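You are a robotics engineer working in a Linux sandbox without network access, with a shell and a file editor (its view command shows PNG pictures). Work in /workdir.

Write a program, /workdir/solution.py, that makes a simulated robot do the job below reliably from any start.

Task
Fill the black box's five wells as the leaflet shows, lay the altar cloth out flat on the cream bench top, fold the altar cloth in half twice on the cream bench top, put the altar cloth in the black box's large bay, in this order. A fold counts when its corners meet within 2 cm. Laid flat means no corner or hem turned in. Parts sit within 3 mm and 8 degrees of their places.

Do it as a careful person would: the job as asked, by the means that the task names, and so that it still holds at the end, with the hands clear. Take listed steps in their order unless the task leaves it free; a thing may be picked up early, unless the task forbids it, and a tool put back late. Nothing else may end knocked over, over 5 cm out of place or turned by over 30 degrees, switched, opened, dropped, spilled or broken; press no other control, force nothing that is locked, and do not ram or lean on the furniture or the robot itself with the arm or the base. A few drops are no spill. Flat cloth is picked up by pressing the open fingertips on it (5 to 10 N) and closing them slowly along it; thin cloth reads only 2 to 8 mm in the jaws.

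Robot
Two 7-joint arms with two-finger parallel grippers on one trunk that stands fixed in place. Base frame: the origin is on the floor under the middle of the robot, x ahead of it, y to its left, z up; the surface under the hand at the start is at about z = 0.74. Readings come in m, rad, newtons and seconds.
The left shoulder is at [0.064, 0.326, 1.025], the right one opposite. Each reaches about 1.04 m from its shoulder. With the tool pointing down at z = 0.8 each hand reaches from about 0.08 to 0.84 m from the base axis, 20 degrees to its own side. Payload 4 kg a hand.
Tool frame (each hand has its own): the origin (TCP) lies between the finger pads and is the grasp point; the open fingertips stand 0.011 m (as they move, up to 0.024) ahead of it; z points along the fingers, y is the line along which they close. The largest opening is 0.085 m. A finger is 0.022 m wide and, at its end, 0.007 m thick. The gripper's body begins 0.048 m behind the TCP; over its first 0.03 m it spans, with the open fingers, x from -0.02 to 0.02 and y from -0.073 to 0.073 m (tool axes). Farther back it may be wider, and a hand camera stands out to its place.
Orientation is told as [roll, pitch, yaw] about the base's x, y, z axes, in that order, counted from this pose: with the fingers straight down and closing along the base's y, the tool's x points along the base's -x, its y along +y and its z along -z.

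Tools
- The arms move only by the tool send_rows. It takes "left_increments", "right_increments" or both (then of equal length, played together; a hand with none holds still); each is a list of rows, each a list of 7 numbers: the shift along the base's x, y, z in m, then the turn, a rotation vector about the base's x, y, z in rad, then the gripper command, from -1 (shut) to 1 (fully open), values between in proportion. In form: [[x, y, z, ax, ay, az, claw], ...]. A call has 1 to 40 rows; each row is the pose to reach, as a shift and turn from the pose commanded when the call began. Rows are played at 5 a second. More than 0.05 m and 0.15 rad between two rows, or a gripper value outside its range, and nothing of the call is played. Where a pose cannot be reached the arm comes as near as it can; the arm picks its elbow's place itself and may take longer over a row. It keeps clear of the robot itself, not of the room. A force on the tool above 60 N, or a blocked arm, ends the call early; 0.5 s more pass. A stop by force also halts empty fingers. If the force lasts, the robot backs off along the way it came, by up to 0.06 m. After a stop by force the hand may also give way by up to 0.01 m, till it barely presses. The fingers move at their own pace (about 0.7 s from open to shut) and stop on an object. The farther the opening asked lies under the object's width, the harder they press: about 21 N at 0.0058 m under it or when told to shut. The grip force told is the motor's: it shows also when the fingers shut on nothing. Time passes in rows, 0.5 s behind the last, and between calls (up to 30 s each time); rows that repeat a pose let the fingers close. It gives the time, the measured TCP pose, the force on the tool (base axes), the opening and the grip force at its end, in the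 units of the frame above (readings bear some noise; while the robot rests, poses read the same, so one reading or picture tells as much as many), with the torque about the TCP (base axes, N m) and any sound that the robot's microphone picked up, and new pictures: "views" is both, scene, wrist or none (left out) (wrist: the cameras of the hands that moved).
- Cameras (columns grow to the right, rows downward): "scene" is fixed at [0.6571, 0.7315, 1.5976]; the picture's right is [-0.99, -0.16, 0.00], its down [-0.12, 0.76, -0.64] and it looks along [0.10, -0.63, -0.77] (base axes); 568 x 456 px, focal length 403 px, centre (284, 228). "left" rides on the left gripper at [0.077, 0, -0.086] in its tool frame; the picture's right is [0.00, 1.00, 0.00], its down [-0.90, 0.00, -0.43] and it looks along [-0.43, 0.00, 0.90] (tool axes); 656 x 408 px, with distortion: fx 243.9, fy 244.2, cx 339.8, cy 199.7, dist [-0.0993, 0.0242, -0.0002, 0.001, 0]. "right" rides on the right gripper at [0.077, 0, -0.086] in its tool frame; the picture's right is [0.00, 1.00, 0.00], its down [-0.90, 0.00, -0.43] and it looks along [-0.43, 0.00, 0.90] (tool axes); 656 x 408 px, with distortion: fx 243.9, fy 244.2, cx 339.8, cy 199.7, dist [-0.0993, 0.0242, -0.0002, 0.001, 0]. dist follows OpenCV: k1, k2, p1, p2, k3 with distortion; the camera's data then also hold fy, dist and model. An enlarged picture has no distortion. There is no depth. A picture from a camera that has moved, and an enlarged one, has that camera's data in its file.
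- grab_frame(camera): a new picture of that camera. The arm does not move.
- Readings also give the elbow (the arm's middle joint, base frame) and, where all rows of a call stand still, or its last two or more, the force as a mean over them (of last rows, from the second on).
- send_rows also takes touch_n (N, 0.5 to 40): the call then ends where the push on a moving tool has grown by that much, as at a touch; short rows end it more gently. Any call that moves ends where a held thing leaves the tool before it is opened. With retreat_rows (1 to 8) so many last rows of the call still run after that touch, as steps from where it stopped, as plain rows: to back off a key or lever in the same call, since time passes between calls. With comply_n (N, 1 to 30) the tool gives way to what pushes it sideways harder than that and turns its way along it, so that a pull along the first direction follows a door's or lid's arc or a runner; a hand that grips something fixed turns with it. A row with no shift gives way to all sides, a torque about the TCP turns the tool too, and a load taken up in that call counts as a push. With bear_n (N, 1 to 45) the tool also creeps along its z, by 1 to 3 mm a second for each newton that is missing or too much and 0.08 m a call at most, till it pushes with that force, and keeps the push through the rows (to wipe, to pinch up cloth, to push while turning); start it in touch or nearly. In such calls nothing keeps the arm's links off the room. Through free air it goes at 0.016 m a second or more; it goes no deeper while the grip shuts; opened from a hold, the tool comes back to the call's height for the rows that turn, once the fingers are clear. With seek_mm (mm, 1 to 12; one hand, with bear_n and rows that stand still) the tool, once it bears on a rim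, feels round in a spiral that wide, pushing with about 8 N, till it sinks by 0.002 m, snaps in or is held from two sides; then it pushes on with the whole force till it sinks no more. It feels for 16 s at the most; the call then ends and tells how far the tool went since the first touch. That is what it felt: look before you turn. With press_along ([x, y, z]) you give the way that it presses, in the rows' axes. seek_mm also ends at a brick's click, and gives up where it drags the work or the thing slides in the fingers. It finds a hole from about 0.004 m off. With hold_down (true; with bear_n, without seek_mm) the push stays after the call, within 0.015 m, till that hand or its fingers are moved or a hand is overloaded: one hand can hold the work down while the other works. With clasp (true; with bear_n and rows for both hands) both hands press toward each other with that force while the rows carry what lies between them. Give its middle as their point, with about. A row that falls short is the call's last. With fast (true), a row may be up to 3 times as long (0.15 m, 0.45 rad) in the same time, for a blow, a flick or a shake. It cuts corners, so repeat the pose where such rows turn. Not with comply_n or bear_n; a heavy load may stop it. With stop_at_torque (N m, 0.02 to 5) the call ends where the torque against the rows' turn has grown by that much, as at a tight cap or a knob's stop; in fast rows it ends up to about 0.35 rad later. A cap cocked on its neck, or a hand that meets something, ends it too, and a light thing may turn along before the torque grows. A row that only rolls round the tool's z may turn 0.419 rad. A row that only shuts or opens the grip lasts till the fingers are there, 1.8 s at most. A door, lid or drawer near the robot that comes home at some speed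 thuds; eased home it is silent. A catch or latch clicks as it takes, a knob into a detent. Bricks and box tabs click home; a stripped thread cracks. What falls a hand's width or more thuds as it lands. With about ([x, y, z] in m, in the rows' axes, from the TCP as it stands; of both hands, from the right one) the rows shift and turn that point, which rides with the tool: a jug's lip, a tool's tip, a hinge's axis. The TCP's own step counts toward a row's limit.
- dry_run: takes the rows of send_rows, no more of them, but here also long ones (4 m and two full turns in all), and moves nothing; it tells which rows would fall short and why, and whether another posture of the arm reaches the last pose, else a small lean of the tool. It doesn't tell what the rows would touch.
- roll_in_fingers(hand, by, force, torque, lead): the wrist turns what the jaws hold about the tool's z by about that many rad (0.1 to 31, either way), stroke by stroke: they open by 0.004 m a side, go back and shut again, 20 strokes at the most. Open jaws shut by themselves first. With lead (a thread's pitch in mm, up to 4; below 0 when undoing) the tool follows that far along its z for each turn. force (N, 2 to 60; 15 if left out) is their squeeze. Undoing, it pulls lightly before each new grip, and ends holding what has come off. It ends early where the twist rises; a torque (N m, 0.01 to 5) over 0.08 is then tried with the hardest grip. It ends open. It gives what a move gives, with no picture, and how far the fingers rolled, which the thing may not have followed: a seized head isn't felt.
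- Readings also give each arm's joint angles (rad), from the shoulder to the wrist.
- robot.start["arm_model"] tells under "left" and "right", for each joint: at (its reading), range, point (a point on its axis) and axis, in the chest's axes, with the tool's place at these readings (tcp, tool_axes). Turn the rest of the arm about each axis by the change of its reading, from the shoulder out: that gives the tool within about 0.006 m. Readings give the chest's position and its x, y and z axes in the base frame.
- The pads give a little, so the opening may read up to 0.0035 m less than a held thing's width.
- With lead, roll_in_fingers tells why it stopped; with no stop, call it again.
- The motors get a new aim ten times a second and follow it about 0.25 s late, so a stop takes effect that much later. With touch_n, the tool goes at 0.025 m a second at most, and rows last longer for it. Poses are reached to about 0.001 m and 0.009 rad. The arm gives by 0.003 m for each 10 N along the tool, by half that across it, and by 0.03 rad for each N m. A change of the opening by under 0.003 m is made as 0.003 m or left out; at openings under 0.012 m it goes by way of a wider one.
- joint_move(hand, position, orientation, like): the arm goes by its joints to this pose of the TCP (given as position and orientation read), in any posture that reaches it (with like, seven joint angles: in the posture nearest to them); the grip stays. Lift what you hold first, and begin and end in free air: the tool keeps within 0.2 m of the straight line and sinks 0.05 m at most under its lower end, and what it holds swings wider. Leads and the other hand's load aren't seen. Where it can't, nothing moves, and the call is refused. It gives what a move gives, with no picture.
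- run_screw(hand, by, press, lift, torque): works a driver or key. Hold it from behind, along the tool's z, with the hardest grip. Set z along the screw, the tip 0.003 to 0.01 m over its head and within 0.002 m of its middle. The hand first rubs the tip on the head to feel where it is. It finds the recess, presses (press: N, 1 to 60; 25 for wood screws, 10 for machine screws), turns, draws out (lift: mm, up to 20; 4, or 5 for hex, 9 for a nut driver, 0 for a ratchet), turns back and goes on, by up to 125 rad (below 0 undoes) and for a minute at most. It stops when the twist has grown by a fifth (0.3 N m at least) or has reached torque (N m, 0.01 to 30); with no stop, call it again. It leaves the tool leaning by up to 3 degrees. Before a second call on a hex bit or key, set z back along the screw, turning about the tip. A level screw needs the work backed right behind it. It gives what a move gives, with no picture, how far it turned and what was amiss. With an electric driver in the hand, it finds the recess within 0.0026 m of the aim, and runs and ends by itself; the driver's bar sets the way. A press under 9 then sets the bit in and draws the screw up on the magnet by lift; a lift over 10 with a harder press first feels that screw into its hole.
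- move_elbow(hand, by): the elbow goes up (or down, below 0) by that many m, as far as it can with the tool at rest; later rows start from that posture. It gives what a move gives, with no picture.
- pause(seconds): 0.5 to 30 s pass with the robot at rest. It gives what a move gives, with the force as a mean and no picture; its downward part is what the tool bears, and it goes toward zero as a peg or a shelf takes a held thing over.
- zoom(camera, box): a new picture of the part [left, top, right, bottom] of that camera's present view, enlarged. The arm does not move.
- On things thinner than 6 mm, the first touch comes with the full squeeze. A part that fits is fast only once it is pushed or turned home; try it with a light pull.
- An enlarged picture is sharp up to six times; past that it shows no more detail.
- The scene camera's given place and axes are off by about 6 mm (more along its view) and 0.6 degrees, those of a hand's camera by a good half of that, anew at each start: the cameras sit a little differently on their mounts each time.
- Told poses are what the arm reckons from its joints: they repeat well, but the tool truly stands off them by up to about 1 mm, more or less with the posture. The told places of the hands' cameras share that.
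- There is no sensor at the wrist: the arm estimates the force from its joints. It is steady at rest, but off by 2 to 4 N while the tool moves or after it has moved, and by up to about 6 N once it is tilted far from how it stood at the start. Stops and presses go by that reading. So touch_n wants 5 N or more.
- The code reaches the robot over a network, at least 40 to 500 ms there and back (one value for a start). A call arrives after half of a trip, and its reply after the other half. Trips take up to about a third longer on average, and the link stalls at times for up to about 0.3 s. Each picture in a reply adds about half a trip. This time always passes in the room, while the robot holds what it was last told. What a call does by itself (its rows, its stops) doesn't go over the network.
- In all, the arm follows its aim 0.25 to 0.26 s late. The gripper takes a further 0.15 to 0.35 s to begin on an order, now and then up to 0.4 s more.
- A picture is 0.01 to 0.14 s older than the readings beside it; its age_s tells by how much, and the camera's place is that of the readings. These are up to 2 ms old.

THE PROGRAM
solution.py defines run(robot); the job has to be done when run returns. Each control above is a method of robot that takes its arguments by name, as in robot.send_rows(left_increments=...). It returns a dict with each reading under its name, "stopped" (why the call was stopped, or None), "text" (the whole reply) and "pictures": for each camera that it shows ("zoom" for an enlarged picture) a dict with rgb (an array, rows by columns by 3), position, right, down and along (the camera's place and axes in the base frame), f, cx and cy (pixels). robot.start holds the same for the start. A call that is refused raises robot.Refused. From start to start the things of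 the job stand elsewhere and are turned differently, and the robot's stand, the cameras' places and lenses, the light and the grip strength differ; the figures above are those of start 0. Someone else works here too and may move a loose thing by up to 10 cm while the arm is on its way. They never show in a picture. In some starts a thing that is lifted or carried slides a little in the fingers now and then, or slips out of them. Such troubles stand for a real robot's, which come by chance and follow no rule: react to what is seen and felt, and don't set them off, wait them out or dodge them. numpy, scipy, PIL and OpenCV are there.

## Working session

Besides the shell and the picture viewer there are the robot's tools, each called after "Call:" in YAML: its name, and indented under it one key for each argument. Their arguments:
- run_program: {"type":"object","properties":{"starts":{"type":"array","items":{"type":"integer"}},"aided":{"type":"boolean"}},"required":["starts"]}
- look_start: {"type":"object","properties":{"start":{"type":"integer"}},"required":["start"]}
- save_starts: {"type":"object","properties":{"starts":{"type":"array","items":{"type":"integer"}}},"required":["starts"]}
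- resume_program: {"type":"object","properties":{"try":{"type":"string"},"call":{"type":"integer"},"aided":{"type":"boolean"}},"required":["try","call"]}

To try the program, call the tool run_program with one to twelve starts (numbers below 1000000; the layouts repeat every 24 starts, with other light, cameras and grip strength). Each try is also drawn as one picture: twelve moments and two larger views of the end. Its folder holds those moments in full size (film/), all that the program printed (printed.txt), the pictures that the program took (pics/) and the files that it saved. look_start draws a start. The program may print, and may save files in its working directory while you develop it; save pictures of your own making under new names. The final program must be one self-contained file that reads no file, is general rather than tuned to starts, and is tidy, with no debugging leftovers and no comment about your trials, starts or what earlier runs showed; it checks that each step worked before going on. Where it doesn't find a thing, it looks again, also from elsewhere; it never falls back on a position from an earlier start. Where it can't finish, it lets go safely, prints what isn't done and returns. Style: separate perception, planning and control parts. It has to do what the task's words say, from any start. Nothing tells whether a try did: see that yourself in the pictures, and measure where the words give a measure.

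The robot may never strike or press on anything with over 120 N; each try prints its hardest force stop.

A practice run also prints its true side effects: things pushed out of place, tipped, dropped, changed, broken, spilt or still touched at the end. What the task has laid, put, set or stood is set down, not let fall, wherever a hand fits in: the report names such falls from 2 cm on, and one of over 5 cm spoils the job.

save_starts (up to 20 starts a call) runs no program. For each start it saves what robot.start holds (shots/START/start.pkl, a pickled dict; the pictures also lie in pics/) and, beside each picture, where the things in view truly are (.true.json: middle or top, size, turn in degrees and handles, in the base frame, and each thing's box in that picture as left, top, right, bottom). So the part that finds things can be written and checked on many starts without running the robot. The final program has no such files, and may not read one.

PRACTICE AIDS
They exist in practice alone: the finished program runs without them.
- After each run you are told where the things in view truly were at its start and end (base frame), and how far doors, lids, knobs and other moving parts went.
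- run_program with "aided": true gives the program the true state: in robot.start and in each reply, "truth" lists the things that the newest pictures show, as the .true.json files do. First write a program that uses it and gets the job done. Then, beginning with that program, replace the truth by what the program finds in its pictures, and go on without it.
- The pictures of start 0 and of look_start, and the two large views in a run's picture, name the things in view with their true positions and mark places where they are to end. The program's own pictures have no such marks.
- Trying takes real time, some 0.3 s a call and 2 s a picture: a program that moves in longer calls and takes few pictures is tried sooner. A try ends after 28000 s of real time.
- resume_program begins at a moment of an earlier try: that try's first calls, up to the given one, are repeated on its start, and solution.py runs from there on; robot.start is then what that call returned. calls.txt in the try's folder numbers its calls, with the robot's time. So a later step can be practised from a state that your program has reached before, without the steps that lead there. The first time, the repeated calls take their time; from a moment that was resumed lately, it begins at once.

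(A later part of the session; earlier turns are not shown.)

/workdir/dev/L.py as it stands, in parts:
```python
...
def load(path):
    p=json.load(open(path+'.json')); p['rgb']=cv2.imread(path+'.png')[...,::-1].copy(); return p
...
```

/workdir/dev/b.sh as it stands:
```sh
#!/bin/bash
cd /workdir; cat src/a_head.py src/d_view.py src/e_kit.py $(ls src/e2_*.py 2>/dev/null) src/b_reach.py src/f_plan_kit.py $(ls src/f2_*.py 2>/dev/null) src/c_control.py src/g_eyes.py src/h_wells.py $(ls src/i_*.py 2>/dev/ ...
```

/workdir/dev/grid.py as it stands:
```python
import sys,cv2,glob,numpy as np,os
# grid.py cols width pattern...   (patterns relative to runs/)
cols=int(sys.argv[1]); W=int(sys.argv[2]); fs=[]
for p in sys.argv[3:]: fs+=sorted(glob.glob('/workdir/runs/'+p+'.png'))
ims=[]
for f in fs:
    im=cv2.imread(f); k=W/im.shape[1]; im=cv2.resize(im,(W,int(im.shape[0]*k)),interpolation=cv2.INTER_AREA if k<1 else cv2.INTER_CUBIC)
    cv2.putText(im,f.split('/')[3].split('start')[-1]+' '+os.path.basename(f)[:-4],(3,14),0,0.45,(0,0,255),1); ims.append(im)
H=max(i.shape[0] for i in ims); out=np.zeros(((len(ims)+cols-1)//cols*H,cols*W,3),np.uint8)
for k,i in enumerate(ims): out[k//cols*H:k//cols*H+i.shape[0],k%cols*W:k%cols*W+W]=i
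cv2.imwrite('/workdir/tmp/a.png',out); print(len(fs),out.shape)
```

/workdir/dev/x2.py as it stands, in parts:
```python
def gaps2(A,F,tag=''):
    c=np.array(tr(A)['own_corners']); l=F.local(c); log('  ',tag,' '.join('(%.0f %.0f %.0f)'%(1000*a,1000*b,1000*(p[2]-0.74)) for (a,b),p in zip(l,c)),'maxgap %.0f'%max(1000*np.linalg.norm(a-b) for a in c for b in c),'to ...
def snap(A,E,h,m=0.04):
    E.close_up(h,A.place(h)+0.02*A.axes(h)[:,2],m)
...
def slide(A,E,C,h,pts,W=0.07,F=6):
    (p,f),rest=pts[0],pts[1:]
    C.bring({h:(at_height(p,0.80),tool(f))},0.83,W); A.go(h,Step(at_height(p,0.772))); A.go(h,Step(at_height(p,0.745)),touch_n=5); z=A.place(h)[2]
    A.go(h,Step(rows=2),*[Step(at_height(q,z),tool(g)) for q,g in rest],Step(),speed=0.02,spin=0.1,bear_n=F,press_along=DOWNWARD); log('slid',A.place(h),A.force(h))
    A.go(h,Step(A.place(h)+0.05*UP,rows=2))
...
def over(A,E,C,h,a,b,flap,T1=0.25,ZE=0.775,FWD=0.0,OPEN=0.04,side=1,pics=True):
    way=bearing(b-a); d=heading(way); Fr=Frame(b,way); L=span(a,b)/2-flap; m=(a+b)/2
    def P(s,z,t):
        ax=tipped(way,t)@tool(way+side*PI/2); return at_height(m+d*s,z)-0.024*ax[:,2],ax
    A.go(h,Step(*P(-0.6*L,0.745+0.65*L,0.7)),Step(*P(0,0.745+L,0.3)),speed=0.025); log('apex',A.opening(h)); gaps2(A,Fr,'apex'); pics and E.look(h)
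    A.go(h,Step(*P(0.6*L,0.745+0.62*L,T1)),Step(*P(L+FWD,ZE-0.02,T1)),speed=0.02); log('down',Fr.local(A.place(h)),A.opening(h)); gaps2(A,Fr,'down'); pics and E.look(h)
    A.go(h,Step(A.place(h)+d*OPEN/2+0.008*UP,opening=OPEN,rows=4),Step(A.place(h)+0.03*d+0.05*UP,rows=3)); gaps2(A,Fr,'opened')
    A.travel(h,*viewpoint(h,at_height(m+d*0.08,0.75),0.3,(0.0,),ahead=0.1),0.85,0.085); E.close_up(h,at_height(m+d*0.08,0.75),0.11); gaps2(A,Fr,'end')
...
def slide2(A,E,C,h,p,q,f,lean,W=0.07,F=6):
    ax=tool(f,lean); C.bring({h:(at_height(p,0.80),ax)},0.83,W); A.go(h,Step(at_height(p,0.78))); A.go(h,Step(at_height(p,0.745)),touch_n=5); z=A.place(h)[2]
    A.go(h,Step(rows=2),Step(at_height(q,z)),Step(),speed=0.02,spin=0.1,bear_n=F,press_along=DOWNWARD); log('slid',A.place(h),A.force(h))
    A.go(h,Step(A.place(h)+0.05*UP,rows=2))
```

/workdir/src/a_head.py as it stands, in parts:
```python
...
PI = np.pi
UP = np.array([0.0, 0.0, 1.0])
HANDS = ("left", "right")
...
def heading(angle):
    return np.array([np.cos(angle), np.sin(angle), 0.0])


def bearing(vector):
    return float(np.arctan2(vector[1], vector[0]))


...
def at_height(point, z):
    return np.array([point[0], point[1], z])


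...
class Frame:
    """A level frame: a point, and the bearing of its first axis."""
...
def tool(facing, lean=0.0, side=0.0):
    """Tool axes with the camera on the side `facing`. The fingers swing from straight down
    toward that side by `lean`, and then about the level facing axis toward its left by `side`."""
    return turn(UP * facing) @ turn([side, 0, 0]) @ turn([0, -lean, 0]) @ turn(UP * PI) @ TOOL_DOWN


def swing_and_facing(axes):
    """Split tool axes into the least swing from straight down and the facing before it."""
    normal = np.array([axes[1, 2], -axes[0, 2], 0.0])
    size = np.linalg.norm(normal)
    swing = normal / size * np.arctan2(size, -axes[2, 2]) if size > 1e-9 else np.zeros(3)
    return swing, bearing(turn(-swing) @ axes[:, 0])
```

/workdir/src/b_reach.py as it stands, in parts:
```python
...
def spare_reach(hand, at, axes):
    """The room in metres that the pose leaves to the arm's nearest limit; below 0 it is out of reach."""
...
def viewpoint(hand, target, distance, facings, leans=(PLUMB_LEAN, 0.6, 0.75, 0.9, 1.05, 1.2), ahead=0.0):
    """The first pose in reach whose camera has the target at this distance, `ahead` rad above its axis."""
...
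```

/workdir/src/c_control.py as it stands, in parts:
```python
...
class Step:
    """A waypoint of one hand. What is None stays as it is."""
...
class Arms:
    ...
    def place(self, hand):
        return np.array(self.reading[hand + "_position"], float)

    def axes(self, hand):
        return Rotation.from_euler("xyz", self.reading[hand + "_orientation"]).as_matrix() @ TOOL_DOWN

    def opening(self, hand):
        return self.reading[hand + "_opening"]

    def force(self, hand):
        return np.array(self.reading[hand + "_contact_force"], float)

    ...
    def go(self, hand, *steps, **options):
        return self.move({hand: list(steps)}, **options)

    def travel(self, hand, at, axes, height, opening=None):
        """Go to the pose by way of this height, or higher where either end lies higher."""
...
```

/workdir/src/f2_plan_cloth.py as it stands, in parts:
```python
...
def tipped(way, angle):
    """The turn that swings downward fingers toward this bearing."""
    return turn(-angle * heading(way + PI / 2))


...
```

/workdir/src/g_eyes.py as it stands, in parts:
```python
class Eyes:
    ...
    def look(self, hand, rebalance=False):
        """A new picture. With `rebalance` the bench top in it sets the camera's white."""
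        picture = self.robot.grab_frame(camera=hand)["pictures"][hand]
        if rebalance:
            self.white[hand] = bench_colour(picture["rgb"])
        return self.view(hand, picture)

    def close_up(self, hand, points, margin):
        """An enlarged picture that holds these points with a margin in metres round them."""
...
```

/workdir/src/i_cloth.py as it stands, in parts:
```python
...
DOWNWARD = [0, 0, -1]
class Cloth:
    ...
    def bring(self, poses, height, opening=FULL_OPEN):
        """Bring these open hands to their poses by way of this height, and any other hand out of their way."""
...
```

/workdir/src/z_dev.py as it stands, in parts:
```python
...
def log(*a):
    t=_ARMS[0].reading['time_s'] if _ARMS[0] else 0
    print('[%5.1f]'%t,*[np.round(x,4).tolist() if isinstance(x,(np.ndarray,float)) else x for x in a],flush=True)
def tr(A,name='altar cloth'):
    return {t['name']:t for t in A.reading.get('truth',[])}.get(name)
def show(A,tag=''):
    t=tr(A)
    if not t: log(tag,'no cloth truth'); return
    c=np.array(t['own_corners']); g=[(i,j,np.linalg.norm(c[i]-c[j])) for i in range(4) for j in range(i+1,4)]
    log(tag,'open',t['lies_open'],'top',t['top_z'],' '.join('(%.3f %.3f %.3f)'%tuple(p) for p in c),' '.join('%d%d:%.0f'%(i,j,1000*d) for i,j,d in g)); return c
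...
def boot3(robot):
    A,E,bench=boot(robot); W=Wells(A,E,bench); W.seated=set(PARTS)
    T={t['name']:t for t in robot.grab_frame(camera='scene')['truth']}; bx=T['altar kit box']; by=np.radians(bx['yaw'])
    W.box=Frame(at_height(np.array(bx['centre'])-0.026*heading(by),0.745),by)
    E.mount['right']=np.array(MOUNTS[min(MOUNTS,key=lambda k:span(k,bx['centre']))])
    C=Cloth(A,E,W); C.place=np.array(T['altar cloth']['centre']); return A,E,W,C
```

```bash
cd /workdir; ls runs/064_start3/pics/*.png | tail -12 | xargs -n1 basename | tr '\n' ' '; python3 dev/grid.py 3 600 '064_start3/pics/[12][089]*[tm]'
```

```text
168_right.png 169_scene.png 185_zoom.png 193_right.png 195_right.png 197_zoom.png 200_zoom.png 202_zoom.png 204_right.png 206_right.png 208_right.png 212_zoom.png 9 (1128, 1800, 3)
```

View /workdir/tmp/a.png

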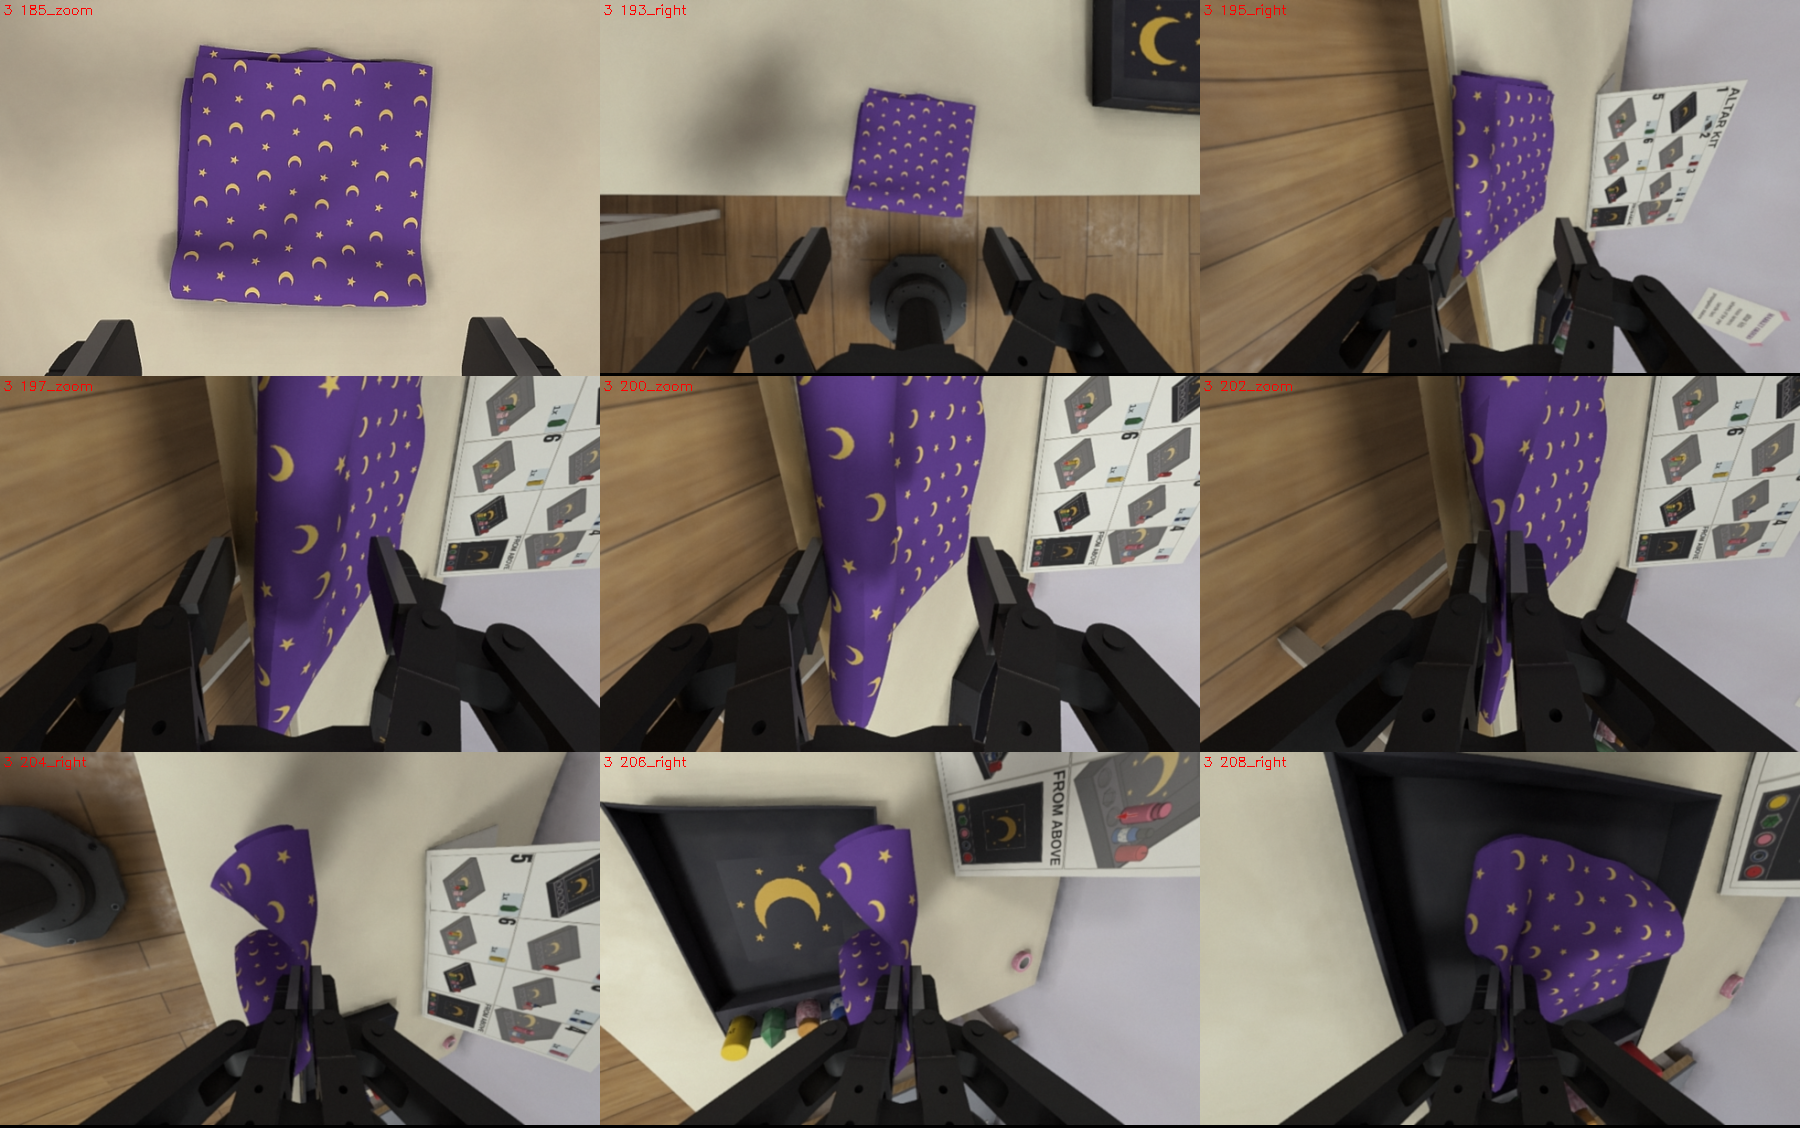

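```bash
cd /workdir; ls runs/064_start3/film; python3 -c "
import cv2,numpy as np,glob
fs=sorted(glob.glob('runs/064_start3/film/*.png'))
a=cv2.imread('runs/064_start3/pics/212_zoom.png'); print(a.shape,[cv2.imread(f).shape for f in fs][-4:])
ims=[a]+[cv2.imread(f) for f in fs[-3:]]
ims=[cv2.resize(i,(800,int(800*i.shape[0]/i.shape[1]))) for i in ims]; H=max(i.shape[0] for i in ims)
ims=[np.vstack([i,np.zeros((H-i.shape[0],800,3),np.uint8)]) for i in ims]
cv2.imwrite('tmp/a.png',np.vstack([np.hstack(ims[:2]),np.hstack(ims[2:])]))"
```

```text
00_235s.png
01_239s.png
02_239s.png
03_252s.png
04_267s.png
05_267s.png
06_283s.png
07_283s.png
08_299s.png
09_317s.png
10_317s.png
11_321s.png
(412, 656, 3) [(400, 640, 3), (400, 640, 3), (400, 640, 3), (400, 640, 3)]
```

View /workdir/tmp/a.png

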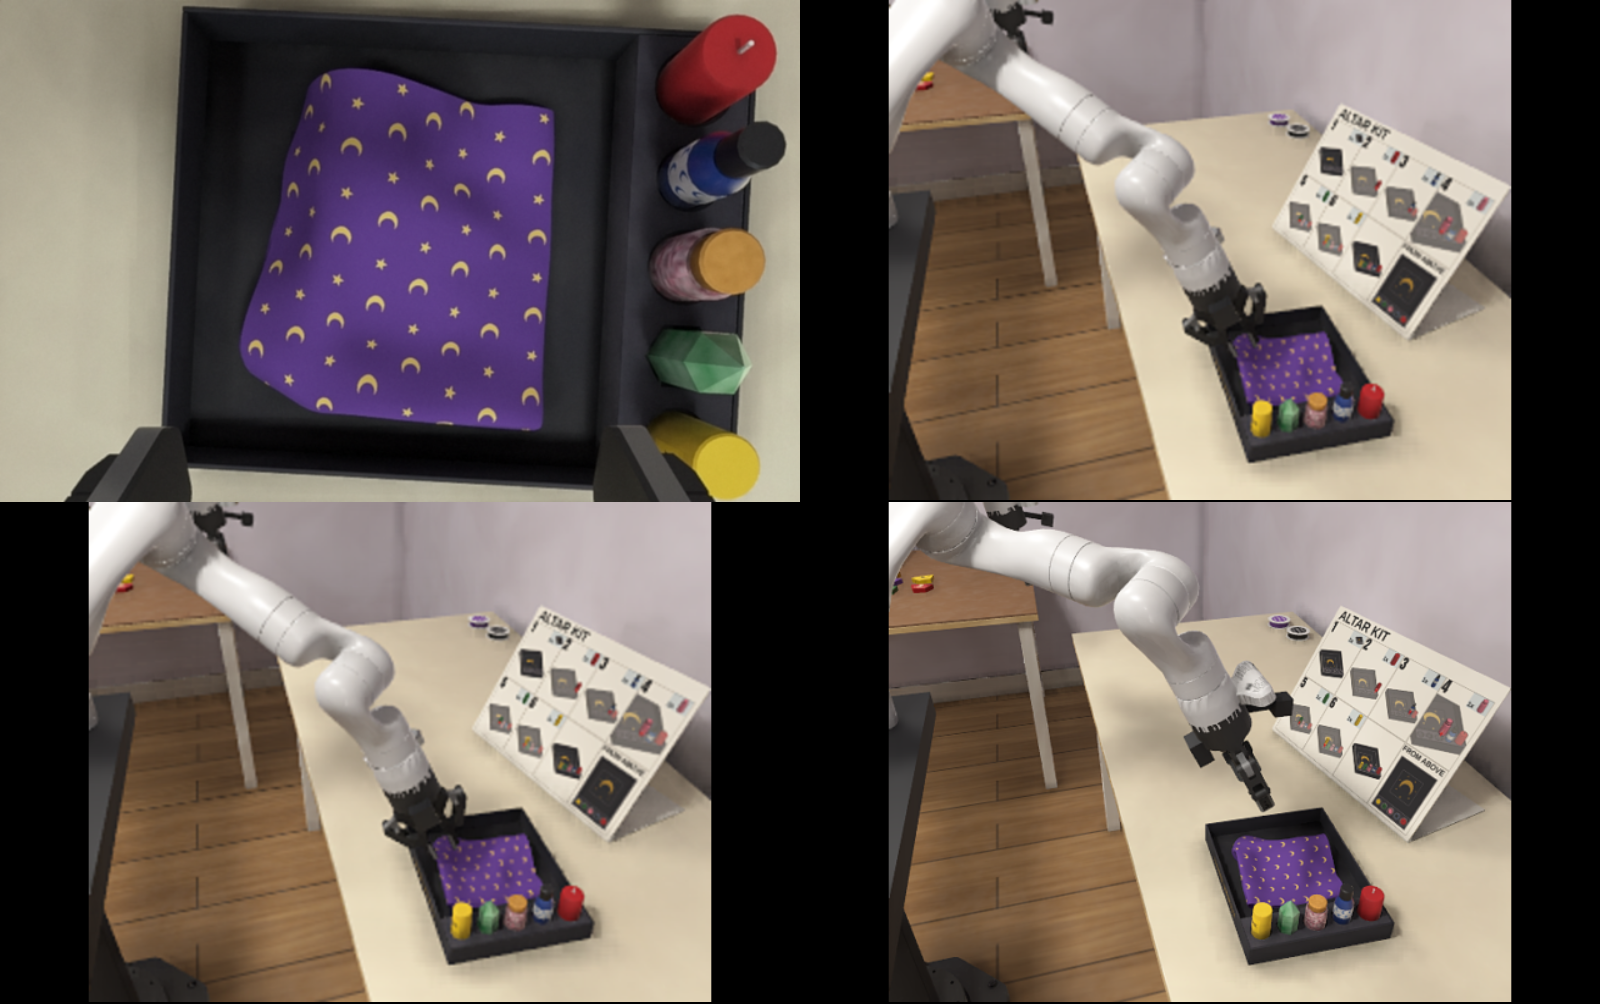

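```bash
cd /workdir; cat >> dev/x2.py <<'EOF'
def faces2(A,E,C,h,edge,way,TH=1.0,W=0.07,DEEP=0.038,GAP=0.004,pics=True,side=1):
    d=heading(way); ax=tipped(way,TH)@tool(way+side*PI/2); z=ax[:,2]; n=np.cross(z,heading(way+PI/2)); n=n*np.sign(n[2])
    tcp=lambda tip,w: tip+n*w/2-z*(0.024-0.013*(w/0.085)**2)
    tip=at_height(edge-GAP*d,0.742)
    log('reach',spare_reach(h,tcp(tip-DEEP*UP-0.035*d,W),ax))
    A.travel(h,tcp(tip-0.035*d+0.02*UP,W),ax,0.83,W)
    A.go(h,Step(tcp(tip-0.035*d-DEEP*UP,W)),Step(tcp(tip-DEEP*UP,W),rows=2),Step(tcp(tip,W),rows=3),Step()); log('raised',A.force(h)); pics and snap(A,E,h,0.07)
    A.go(h,Step(tcp(tip+0.003*UP,0.0),opening=0.0,rows=6),Step(rows=2)); log('shut',A.opening(h),A.force(h)); pics and snap(A,E,h,0.07)
def stow3(A,E,C,h,a,way,flap,side=1,T=0.35,pics=True,S=0.158):
    box=C.wells.box; way2=box.yaw+PI/2; L=S-flap; d=heading(way2); tip=box.origin+(S/2-flap)*d; Fr=Frame(box.origin,way2)
    def P(at,z,t,w):
        ax=tipped(w,t)@tool(w+side*PI/2); return at_height(at,z)-0.024*ax[:,2],ax
    A.go(h,Step(*P(a+0.05*heading(way),0.745+0.6*L,0.7,way)),Step(*P(a+0.1*heading(way),0.80+L,0.0,way)),speed=0.03); log('hang',A.opening(h)); gaps2(A,Fr,'hang')
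    A.go(h,Step(*P(tip-(L+0.005)*d,0.80+L,0,way2)),Step(),speed=0.04); gaps2(A,Fr,'over'); pics and E.look(h)
    A.go(h,*[Step(*P(tip-s*L*d,0.745+z*L,t,way2)) for s,z,t in ((1,1.08,0),(0.75,0.88,0))],speed=0.02); gaps2(A,Fr,'touch'); pics and E.look(h)
    A.go(h,*[Step(*P(tip-s*L*d,0.745+z*L,t,way2)) for s,z,t in ((0.33,0.48,T/2),(0,0.14,T))],speed=0.02); log('down',A.opening(h),A.force(h)); gaps2(A,Fr,'down'); pics and E.look(h)
    A.go(h,Step(A.place(h)+0.01*d+0.008*UP,opening=0.03,rows=3),Step(),Step(A.place(h)+0.02*d+0.05*UP,rows=3)); gaps2(A,Fr,'opened')
    A.travel(h,*viewpoint(h,box.origin,0.3,(0.0,),ahead=0.1),0.87,0.085); E.close_up(h,box.origin,0.12); gaps2(A,Fr,'end')
EOF
cat > dev/e53.py <<'EOF'
Q=np.array([[0.559,0.2917,.743],[0.5598,-0.0244,.743],[0.7187,-0.028,.743],[0.7139,0.2908,.743]])
TURN=1
def run(robot):
    A,E,W,C=boot3(robot); h='left'; m=Q.mean(0); log(C.bench); Y=0.12; OV=0.024
    slide(A,E,C,h,[(m,-TURN*PI/4),(np.array([0.715,0.15,0]),-TURN*PI/6),(np.array([0.715,0.14,0]),TURN*(PI/4+0.035)),(np.array([0.54+0.16-OV,Y,0]),TURN*(PI/4+0.035))]); show(A)
    c=np.array(tr(A)['own_corners']); near=c[np.argsort(c[:,0])[:2]].mean(0); far=c[np.argsort(c[:,0])[2:]].mean(0); way=bearing(far-near); off=TURN*0.078*heading(way+PI/2)
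    b=far-off; a=b-0.313*heading(way); log('ends',a,b)
    faces2(A,E,C,h,a+heading(way)*(0.54-a[0]),way,side=-1); gaps2(A,Fr:=Frame(b,way),'held')
    over(A,E,C,h,a,b,0.028,side=-1,FWD=-0.011,ZE=0.779,pics=False); OV=0.03
    m=b-0.079*heading(way); goal=np.array([0.54+0.079-OV,0.03,0]); h='right'
    slide2(A,E,C,h,m,goal,0.5,0.35); c=show(A); Fr=Frame(goal,way); gaps2(A,Fr,'slid')
    edge=np.array([0.54,goal[1],0.74])
    faces2(A,E,C,h,edge,way,side=1); gaps2(A,Fr,'held')
    stow3(A,E,C,h,edge-0.004*heading(way),way,OV-0.004)
    log('real',_time.time()-_T0)
EOF
cat dev/x2.py dev/e53.py > dev/t.py; dev/b.sh t
```

```text
(no output)
```

Call:
resume_program:
  try: "049_start3"
  call: 131
  aided: true

```text
start 3: the program ran to its end; ended at 317 s after 38 calls; force stops 0; side effects: none; picture: runs/065_start3/film.png
truly, at the start (base frame, m): altar kit box middle [0.769, -0.378, 0.757], turned -93.0 degrees; votive candle middle [0.592, -0.322, 0.769], turned -90.0 degrees; moon oil bottle middle [0.654, -0.118, 0.779], turned -130.0 degrees; rose salt jar middle [0.582, -0.438, 0.771], turned -107.0 degrees; jade point middle [0.616, -0.261, 0.776], turned -88.0 degrees; incense tube middle [0.617, -0.381, 0.772], turned -115.0 degrees; altar cloth middle [0.727, 0.349, 0.761], its own corners [[0.628, 0.423, 0.742], [0.646, 0.276, 0.741], [0.698, 0.228, 0.741], [0.849, 0.38, 0.741]], 33% lying open; cream bench top top [0.9, 0.05, 0.74], turned -180.0 degrees; black box's large bay top [0.77, -0.352, 0.744], turned 177.0 degrees
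truly, at the end (base frame, m): altar kit box middle [0.769, -0.377, 0.757], turned -93.0 degrees; votive candle middle [0.844, -0.486, 0.781], turned -90.0 degrees; moon oil bottle middle [0.802, -0.483, 0.791], turned -128.0 degrees; rose salt jar middle [0.761, -0.481, 0.783], turned -107.0 degrees; jade point middle [0.721, -0.479, 0.788], turned -63.0 degrees; incense tube middle [0.681, -0.477, 0.784], turned -115.0 degrees; altar cloth middle [0.793, -0.349, 0.749], its own corners [[0.742, -0.274, 0.746], [0.706, -0.282, 0.746], [0.708, -0.283, 0.745], [0.721, -0.284, 0.745]], 27% lying open; cream bench top top [0.9, 0.05, 0.74], turned -180.0 degrees; black box's large bay top [0.771, -0.351, 0.744], turned 177.0 degrees; leaflet middle [1.053, -0.12, 0.873], turned -78.0 degrees
[238.1] Frame(origin=array([0.54, 0.  , 0.  ]), yaw=np.float64(0.0))
[250.5] slid [0.6781, 0.121, 0.7579] [0.2, 0.2, 5.8]
[251.6]  open 0.51 top 0.749 (0.522 0.194 0.740) (0.833 0.198 0.747) (0.837 0.198 0.749) (0.525 0.197 0.740) 01:311 02:315 03:4 12:4 13:308 23:312
[251.6] ends [0.5226, 0.1175, 0.748] [0.8356, 0.12, 0.748]
[251.6] reach 0.0373
[260.4] raised [1.1, -1.3, 2.8]
[262.9] shut 0.0027 [-0.5, -1.6, 4.8]
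[262.9]    held (-319 76 2) (-4 78 7) (-1 77 9) (-316 78 3) maxgap 318 top 0.755
[266.6] apex 0.0023
[266.6]    apex (-210 38 128) (-4 78 7) (-1 78 9) (-207 48 127) maxgap 244 top 0.889
[269.9] down [-0.0443, 0.0008] 0.0023
[269.9]    down (-33 72 41) (-5 78 7) (-1 78 9) (-22 75 32) maxgap 46 top 0.781
[272.0]    opened (-11 77 10) (-4 78 6) (-1 78 8) (-9 77 8) maxgap 10 top 0.758
[276.5]    end (-11 77 10) (-4 78 6) (-1 78 8) (-9 77 8) maxgap 10 top 0.758
[287.0] slid [0.5898, 0.0312, 0.7617] [2.4, 0.2, 5.0]
[288.1]  open 0.26 top 0.755 (0.661 0.106 0.749) (0.671 0.106 0.746) (0.673 0.106 0.748) (0.666 0.105 0.748) 01:10 02:12 03:5 12:3 13:5 23:7
[288.1]    slid (73 75 9) (83 75 6) (85 75 8) (78 74 8) maxgap 12 top 0.755
[288.1] reach 0.1498
[295.5] raised [3.2, -0.3, 0.6]
[298.1] shut 0.0059 [2.8, 0.5, 2.1]
[298.1]    held (70 76 9) (79 75 5) (81 75 7) (73 74 8) maxgap 11 top 0.773
[302.7] hang 0.0043
[302.7]    hang (-150 440 64) (-188 432 58) (-168 440 53) (-161 438 57) maxgap 40 top 0.962
[305.8]    over (-68 64 63) (-103 64 57) (-86 67 53) (-81 63 57) maxgap 36 top 0.962
[307.9]    touch (-32 62 5) (-112 56 35) (-87 68 5) (-68 68 5) maxgap 86 top 0.891
[310.5] down 0.0047 [-0.3, 0.0, 3.5]
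[310.5]    down (-32 75 6) (-71 63 5) (-67 64 5) (-53 64 5) maxgap 40 top 0.796
[312.8]    opened (-32 75 6) (-68 66 6) (-66 65 5) (-53 64 5) maxgap 37 top 0.774
[316.3]    end (-32 75 6) (-68 66 6) (-66 65 5) (-53 64 5) maxgap 37 top 0.774
[316.3] real 264.7882
```

```bash
cd /workdir; python3 dev/grid.py 3 600 '065_start3/pics/[12][0178-9]*[tm]'
```

```text
9 (1128, 1800, 3)
```

View /workdir/tmp/a.png

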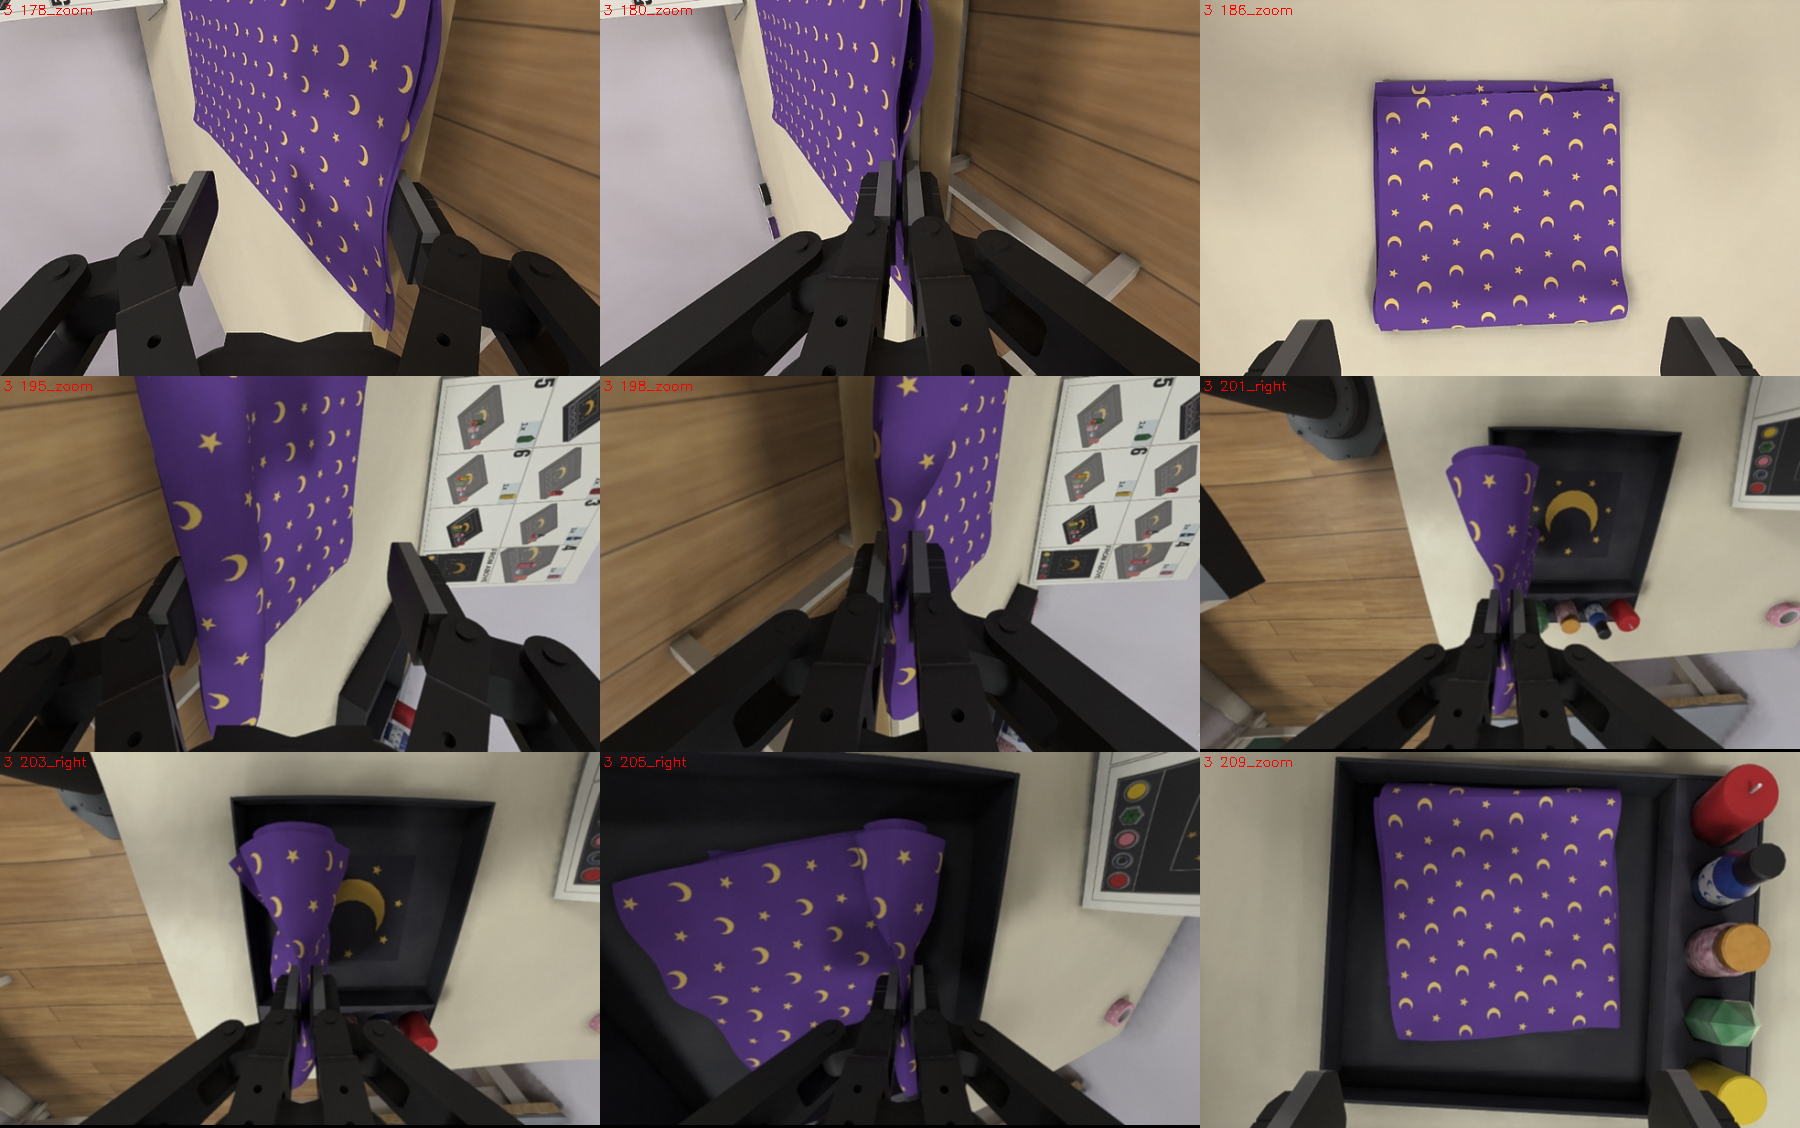

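```bash
cd /workdir; grep -n "27[0-9]\.[0-9] s" runs/065_start3/calls.txt; cat >> dev/x2.py <<'EOF'
def slide3(A,E,C,h,pts,W=0.07,F=6):
    (p,f,l),rest=pts[0],pts[1:]
    C.bring({h:(at_height(p,0.80),tool(f,l))},0.83,W); A.go(h,Step(at_height(p,0.778))); A.go(h,Step(at_height(p,0.745)),touch_n=5); z=A.place(h)[2]
    A.go(h,Step(rows=2),*[Step(at_height(q,z),tool(g,l)) for q,g,l in rest],Step(),speed=0.02,spin=0.12,bear_n=F,press_along=DOWNWARD); log('slid',A.place(h),A.force(h))
    A.go(h,Step(A.place(h)+0.05*UP,rows=2))
EOF
cat > dev/e54.py <<'EOF'
def run(robot):
    A,E,W,C=boot3(robot); h='left'; OV=0.032; way=0.0
    m=np.array([0.8356-0.081,0.12,0]); goal=np.array([0.54+0.081-OV,0.06,0])
    slide3(A,E,C,h,[(m,1.0,0.15),(np.array([0.66,0.1,0]),0.7,0.0),(np.array([0.66,0.08,0]),1.0-PI/2,0.0),(np.array([0.64,0.06,0]),0.97-PI,0.0),(goal,0.97-PI,0.0)]); c=show(A); Fr=Frame(goal,way); gaps2(A,Fr,'slid')
    h='right'; C.bring({h:viewpoint(h,at_height(goal,0.75),0.3,(0.0,),ahead=0.1)},0.85); E.look(h)
    edge=np.array([0.54,goal[1],0.74])
    faces2(A,E,C,h,edge,way,side=1,DEEP=0.042); gaps2(A,Fr,'held')
    stow3(A,E,C,h,edge-0.004*heading(way),way,0.034)
    log('real',_time.time()-_T0)
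EOF
cat dev/x2.py dev/e54.py > dev/t.py; dev/b.sh t
```

```text
147:147 272.0 s send_rows
148:148 276.5 s send_rows
149:149 276.6 s zoom
```

Call:
resume_program:
  try: "065_start3"
  call: 149
  aided: true

```text
start 3: the program ran to its end; ended at 323 s after 27 calls; force stops 0; side effects: none; picture: runs/066_start3/film.png
truly, at the start (base frame, m): altar kit box middle [0.769, -0.378, 0.757], turned -93.0 degrees; votive candle middle [0.592, -0.322, 0.769], turned -90.0 degrees; moon oil bottle middle [0.654, -0.118, 0.779], turned -130.0 degrees; rose salt jar middle [0.582, -0.438, 0.771], turned -107.0 degrees; jade point middle [0.616, -0.261, 0.776], turned -88.0 degrees; incense tube middle [0.617, -0.381, 0.772], turned -115.0 degrees; altar cloth middle [0.727, 0.349, 0.761], its own corners [[0.628, 0.423, 0.742], [0.646, 0.276, 0.741], [0.698, 0.228, 0.741], [0.849, 0.38, 0.741]], 33% lying open; cream bench top top [0.9, 0.05, 0.74], turned -180.0 degrees; black box's large bay top [0.77, -0.352, 0.744], turned 177.0 degrees
truly, at the end (base frame, m): altar kit box middle [0.769, -0.377, 0.757], turned -93.0 degrees; votive candle middle [0.844, -0.486, 0.781], turned -90.0 degrees; moon oil bottle middle [0.802, -0.483, 0.791], turned -128.0 degrees; rose salt jar middle [0.761, -0.481, 0.783], turned -107.0 degrees; jade point middle [0.721, -0.479, 0.788], turned -63.0 degrees; incense tube middle [0.681, -0.477, 0.784], turned -115.0 degrees; altar cloth middle [0.757, 0.124, 0.744], its own corners [[0.824, 0.197, 0.75], [0.831, 0.198, 0.746], [0.834, 0.198, 0.748], [0.826, 0.197, 0.748]], 27% lying open; cream bench top top [0.9, 0.05, 0.74], turned -180.0 degrees; black box's large bay top [0.771, -0.351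, 0.744], turned 177.0 degrees; leaflet middle [1.053, -0.12, 0.873], turned -78.0 degrees
[281.8] stop None ['left hand out of reach, approached as far as the arm can: row 4 (row 4: joint 7 at its end (1 is at the shoulder); short by 0.011 m and 0.087 rad)']
[287.6] stop None ['left hand out of reach, approached as far as the arm can: row 8 (row 8: joint 7 at its end (1 is at the shoulder); short by 0.021 m and 0.052 rad)']
[288.5] stop None ['left hand out of reach, approached as far as the arm can: row 1 (row 1: joint 7 at its end (1 is at the shoulder); short by 0.041 m and 0.0 rad)']
[289.4] stop None ['left hand out of reach, approached as far as the arm can: row 1 (row 1: joint 7 at its end (1 is at the shoulder); short by 0.045 m and 0.0 rad)']
[290.7] stop None ['left hand out of reach, approached as far as the arm can: row 3 (row 3: joint 7 at its end (1 is at the shoulder); short by 0.018 m and 0.017 rad)']
[290.7] slid [0.6274, 0.243, 0.8865] [-0.7, -0.5, 2.2]
[292.2] stop None ['left hand out of reach, approached as far as the arm can: row 2 (row 2: joint 7 at its end (1 is at the shoulder); short by 0.025 m and 0.0 rad)']
[292.2]  open 0.27 top 0.758 (0.824 0.197 0.750) (0.831 0.198 0.746) (0.834 0.198 0.748) (0.826 0.197 0.748) 01:8 02:10 03:3 12:4 13:5 23:8
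[292.2]    slid (235 137 10) (242 138 6) (245 138 8) (237 137 8) maxgap 10 top 0.758
[295.5] reach 0.1788
[302.4] raised [4.0, 0.5, 1.1]
[304.9] shut 0.0 [1.7, -0.3, 0.6]
[304.9]    held (235 137 10) (242 138 6) (245 138 8) (237 137 8) maxgap 10 top 0.758
[309.4] hang 0.0
[309.4]    hang (25 550 10) (32 551 6) (35 552 8) (27 550 8) maxgap 10 top 0.758
[312.6]    over (25 550 10) (32 551 6) (35 552 8) (27 550 8) maxgap 10 top 0.758
[314.6]    touch (25 550 10) (32 551 6) (35 552 8) (27 550 8) maxgap 10 top 0.758
[317.1] down 0.0 [1.8, 0.7, 0.9]
[317.1]    down (25 550 10) (32 551 6) (35 552 8) (27 550 8) maxgap 10 top 0.758
[319.5]    opened (25 550 10) (32 551 6) (35 552 8) (27 550 8) maxgap 10 top 0.758
[323.0]    end (25 550 10) (32 551 6) (35 552 8) (27 550 8) maxgap 10 top 0.758
[323.0] real 194.2027
```

```bash
cd /workdir; ls runs/066_start3/pics/*.png | tail -9 | xargs -n1 basename | tr '\n' ' '; cat dev/grid.py
```

```text
189_right.png 190_scene.png 200_right.png 203_zoom.png 205_zoom.png 209_right.png 211_right.png 213_right.png 216_zoom.png import sys,cv2,glob,numpy as np,os
# grid.py cols width pattern...   (patterns relative to runs/)
cols=int(sys.argv[1]); W=int(sys.argv[2]); fs=[]
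for p in sys.argv[3:]: fs+=sorted(glob.glob('/workdir/runs/'+p+'.png'))
ims=[]
for f in fs:
    im=cv2.imread(f); k=W/im.shape[1]; im=cv2.resize(im,(W,int(im.shape[0]*k)),interpolation=cv2.INTER_AREA if k<1 else cv2.INTER_CUBIC)
    cv2.putText(im,f.split('/')[3].split('start')[-1]+' '+os.path.basename(f)[:-4],(3,14),0,0.45,(0,0,255),1); ims.append(im)
H=max(i.shape[0] for i in ims); out=np.zeros(((len(ims)+cols-1)//cols*H,cols*W,3),np.uint8)
for k,i in enumerate(ims): out[k//cols*H:k//cols*H+i.shape[0],k%cols*W:k%cols*W+W]=i
cv2.imwrite('/workdir/tmp/a.png',out); print(len(fs),out.shape)
```

```bash
cd /workdir; python3 -c "
import pickle,numpy as np
s=pickle.load(open('shots/3/start.pkl','rb'))
np.set_printoptions(precision=3,suppress=True)
for h in ('left','right'):
    m=s['arm_model'][h]; print(h,{k:(v if k!='joints' else '') for k,v in m.items()} if isinstance(m,dict) else '')
    for j in m['joints']: print('  ',j)
print(s.keys())
"; ls dev; head -c 1500 runs/066_start3/printed.txt
```

```text
left {'at': [-0.01728, 0.50423, -0.57509, 1.38213, 0.27367, 1.33186, 2.57715], 'range': [[-3.05433, 3.05433], [-2.19911, 2.19911], [-3.05433, 3.05433], [0.03491, 2.53073], [-3.05433, 3.05433], [-2.04204, 2.04204], [-3.05433, 3.05433]], 'point': [[0.06, 0.33, -0.1284], [0.0599, 0.3354, 0.0], [0.1614, 0.3435, 0.1842], [0.2601, 0.3399, 0.3701], [0.4284, 0.2261, 0.323], [0.5153, 0.1708, 0.2982], [0.5156, 0.1704, 0.1307]], 'axis': [[0.0, 0.0, -1.0], [-0.0173, 0.9999, 0.0], [0.4831, 0.0084, 0.8755], [0.4616, 0.8473, -0.2628], [0.8214, -0.5201, -0.2341], [0.535, 0.8449, 0.0], [0.0022, -0.0014, -1.0]], 'slides': [False, False, False, False, False, False, False], 'tcp': [0.5159, 0.1702, -0.0113], 'tool_axes': [[-1.0, 0.0, -0.0022], [0.0, 1.0, -0.0014], [0.0022, -0.0014, -1.0]]}
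L.py
an.py
b.sh
e1.py
e10.py
e11.py
e12.py
e13.py
e14.py
e15.py
e16.py
e17.py
e18.py
e19.py
e2.py
e20.py
e21.py
e22.py
e23.py
e24.py
e25.py
e26.py
e3.py
e30.py
e31.py
e32.py
e4.py
e40.py
e41.py
e42.py
e43.py
e44.py
e45.py
e46.py
e47.py
e48.py
e49.py
e5.py
e50.py
e51.py
e52.py
e53.py
e54.py
e6.py
e7.py
e8.py
e9.py
grid.py
m1.py
m10.py
m11.py
m12.py
m13.py
m14.py
m15.py
m16.py
m17.py
m18.py
m2.py
m3.py
m4.py
m5.py
m6.py
m7.py
m8.py
m9.py
mont.py
o.sh
sheet.py
t.py
x0.py
x1.py
x2.py
[281.8] stop None ['left hand out of reach, approached as far as the arm can: row 4 (row 4: joint 7 at its end (1 is at the shoulder); short by 0.011 m and 0.087 rad)']
[287.6] stop None ['left hand out of reach, approached as far as the arm can: row 8 (row 8: joint 7 at its end (1 is at the shoulder); short by 0.021 m and 0.052 rad)']
[288.5] stop None ['left hand out of reach, approached as far as the arm can: row 1 (row 1: joint 7 at its end (1 is at the shoulder); short by 0.041 m and 0.0 rad)']
[289.4] stop None ['left hand out of reach, approached as far as the arm can: row 1 (row 1: joint 7 at its end (1 is at the shoulder); short by 0.045 m and 0.0 rad)']
[290.7] stop None ['left hand out of reach, approached as far as the arm can: row 3 (row 3: joint 7 at its end (1 is at the shoulder); short by 0.018 m and 0.017 rad)']
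[290.7] slid [0.6274, 0.243, 0.8865] [-0.7, -0.5, 2.2]
[292.2] stop None ['left hand out of reach, approached as far as the arm can: row 2 (row 2: joint 7 at its end (1 is at the shoulder); short by 0.025 m and 0.0 rad)']
[292.2]  open 0.27 top 0.758 (0.824 0.197 0.750) (0.831 0.198 0.746) (0.834 0.198 0.748) (0.826 0.197 0.748) 01:8 02:10 03:3 12:4 13:5 23:8
[292.2]    slid (235 137 10) (242 138 6) (245 138 8) (237 137 8) maxgap 10 top 0.758
[295.5] reach 0.1788
[302.4] raised [4.0, 0.5, 1.1]
[304.9] shut 0.0 [1.7, -0.3, 0.6]
[304.9]    held (235 137 10) (242 138 6) (245 138 8) (237 137 8) maxgap 10 top 0.758
[309.4] hang 0.0
[309.4]    hang (25 550 Traceback (most recent call last):
  File "<string>", line 7, in <module>
    for j in m['joints']: print('  ',j)
             ~^^^^^^^^^^
KeyError: 'joints'
```

```bash
cd /workdir; cat > dev/e55.py <<'EOF'
def run(robot):
    A,E,W,C=boot3(robot)
    for h in HANDS: log(h,A.reading[h+'_joint angles'],A.reading[h+'_elbow'],A.place(h),swing_and_facing(A.axes(h)))
    _pickle.dump(robot.start.get('arm_model'),open('arm.pkl','wb'))
EOF
cat dev/x2.py dev/e55.py > dev/t.py; dev/b.sh t; python3 -c "
import pickle,numpy as np
s=pickle.load(open('shots/3/start.pkl','rb'))
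print(s['arm_model']['right']); print(s.keys())"
```

```text
{'at': [-0.77702, 0.09041, 0.02182, 1.67063, -0.00175, 1.38125, -2.34101], 'range': [[-3.05433, 3.05433], [-2.19911, 2.19911], [-3.05433, 3.05433], [0.03491, 2.53073], [-3.05433, 3.05433], [-2.04204, 2.04204], [-3.05433, 3.05433]], 'point': [[0.06, -0.33, -0.1284], [0.0562, -0.3338, 0.0], [0.0653, -0.3517, 0.2095], [0.0834, -0.3606, 0.419], [0.2307, -0.5028, 0.3796], [0.3034, -0.5772, 0.3596], [0.3034, -0.5771, 0.1921]], 'axis': [[0.0, 0.0, 1.0], [0.7011, 0.713, 0.0], [-0.0644, 0.0633, -0.9959], [0.7164, 0.6977, -0.002], [-0.6848, 0.7038, 0.1891], [0.7167, 0.6974, -0.0002], [0.0007, -0.0004, 1.0]], 'slides': [False, False, False, False, False, False, False], 'tcp': [0.3033, -0.577, 0.0501], 'tool_axes': [[-1.0, -0.0015, 0.0007], [-0.0015, 1.0, 0.0004], [-0.0007, 0.0004, -1.0]]}
dict_keys(['stopped', 'text', 'time_s', 'left_position', 'left_orientation', 'left_contact_force', 'left_moment', 'left_opening', 'left_finger_force', 'left_joint angles', 'left_elbow', 'right_position', 'right_orientation', 'right_contact_force', 'right_moment', 'right_opening', 'right_finger_force', 'right_joint angles', 'right_elbow', 'chest position', 'chest axes', 'pictures', 'arm_model'])
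```

Call:
resume_program:
  try: "065_start3"
  call: 149
  aided: true

```text
start 3: the program ran to its end; ended at 280 s after 3 calls; force stops 0; side effects: none; picture: runs/067_start3/film.png
truly, at the start (base frame, m): altar kit box middle [0.769, -0.378, 0.757], turned -93.0 degrees; votive candle middle [0.592, -0.322, 0.769], turned -90.0 degrees; moon oil bottle middle [0.654, -0.118, 0.779], turned -130.0 degrees; rose salt jar middle [0.582, -0.438, 0.771], turned -107.0 degrees; jade point middle [0.616, -0.261, 0.776], turned -88.0 degrees; incense tube middle [0.617, -0.381, 0.772], turned -115.0 degrees; altar cloth middle [0.727, 0.349, 0.761], its own corners [[0.628, 0.423, 0.742], [0.646, 0.276, 0.741], [0.698, 0.228, 0.741], [0.849, 0.38, 0.741]], 33% lying open; cream bench top top [0.9, 0.05, 0.74], turned -180.0 degrees; black box's large bay top [0.77, -0.352, 0.744], turned 177.0 degrees
truly, at the end (base frame, m): altar kit box middle [0.769, -0.377, 0.757], turned -93.0 degrees; votive candle middle [0.844, -0.486, 0.781], turned -90.0 degrees; moon oil bottle middle [0.802, -0.483, 0.791], turned -128.0 degrees; rose salt jar middle [0.761, -0.481, 0.783], turned -107.0 degrees; jade point middle [0.721, -0.479, 0.788], turned -63.0 degrees; incense tube middle [0.681, -0.477, 0.784], turned -115.0 degrees; altar cloth middle [0.757, 0.124, 0.744], its own corners [[0.824, 0.197, 0.75], [0.831, 0.198, 0.746], [0.834, 0.198, 0.748], [0.826, 0.197, 0.748]], 27% lying open; cream bench top top [0.9, 0.05, 0.74], turned -180.0 degrees; black box's large bay top [0.771, -0.351, 0.744], turned 177.0 degrees; leaflet middle [1.053, -0.12, 0.873], turned -78.0 degrees
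[279.6] left [1.019, 1.094, 1.508, 1.381, 1.88, -1.185, -2.751] [0.267, 0.0149, 1.212] [0.6972, 0.1192, 0.9375] (array([-0.00767665, -0.44796024,  0.        ]), -0.00673177197344028)
[279.6] right [-0.124, 0.093, 0.208, 1.855, -0.106, 1.009, 0.377] [0.099, -0.34, 1.444] [0.4397, -0.4291, 1.0255] (array([ 0.006725  , -0.20300763,  0.        ]), -0.0008797006958036209)
```

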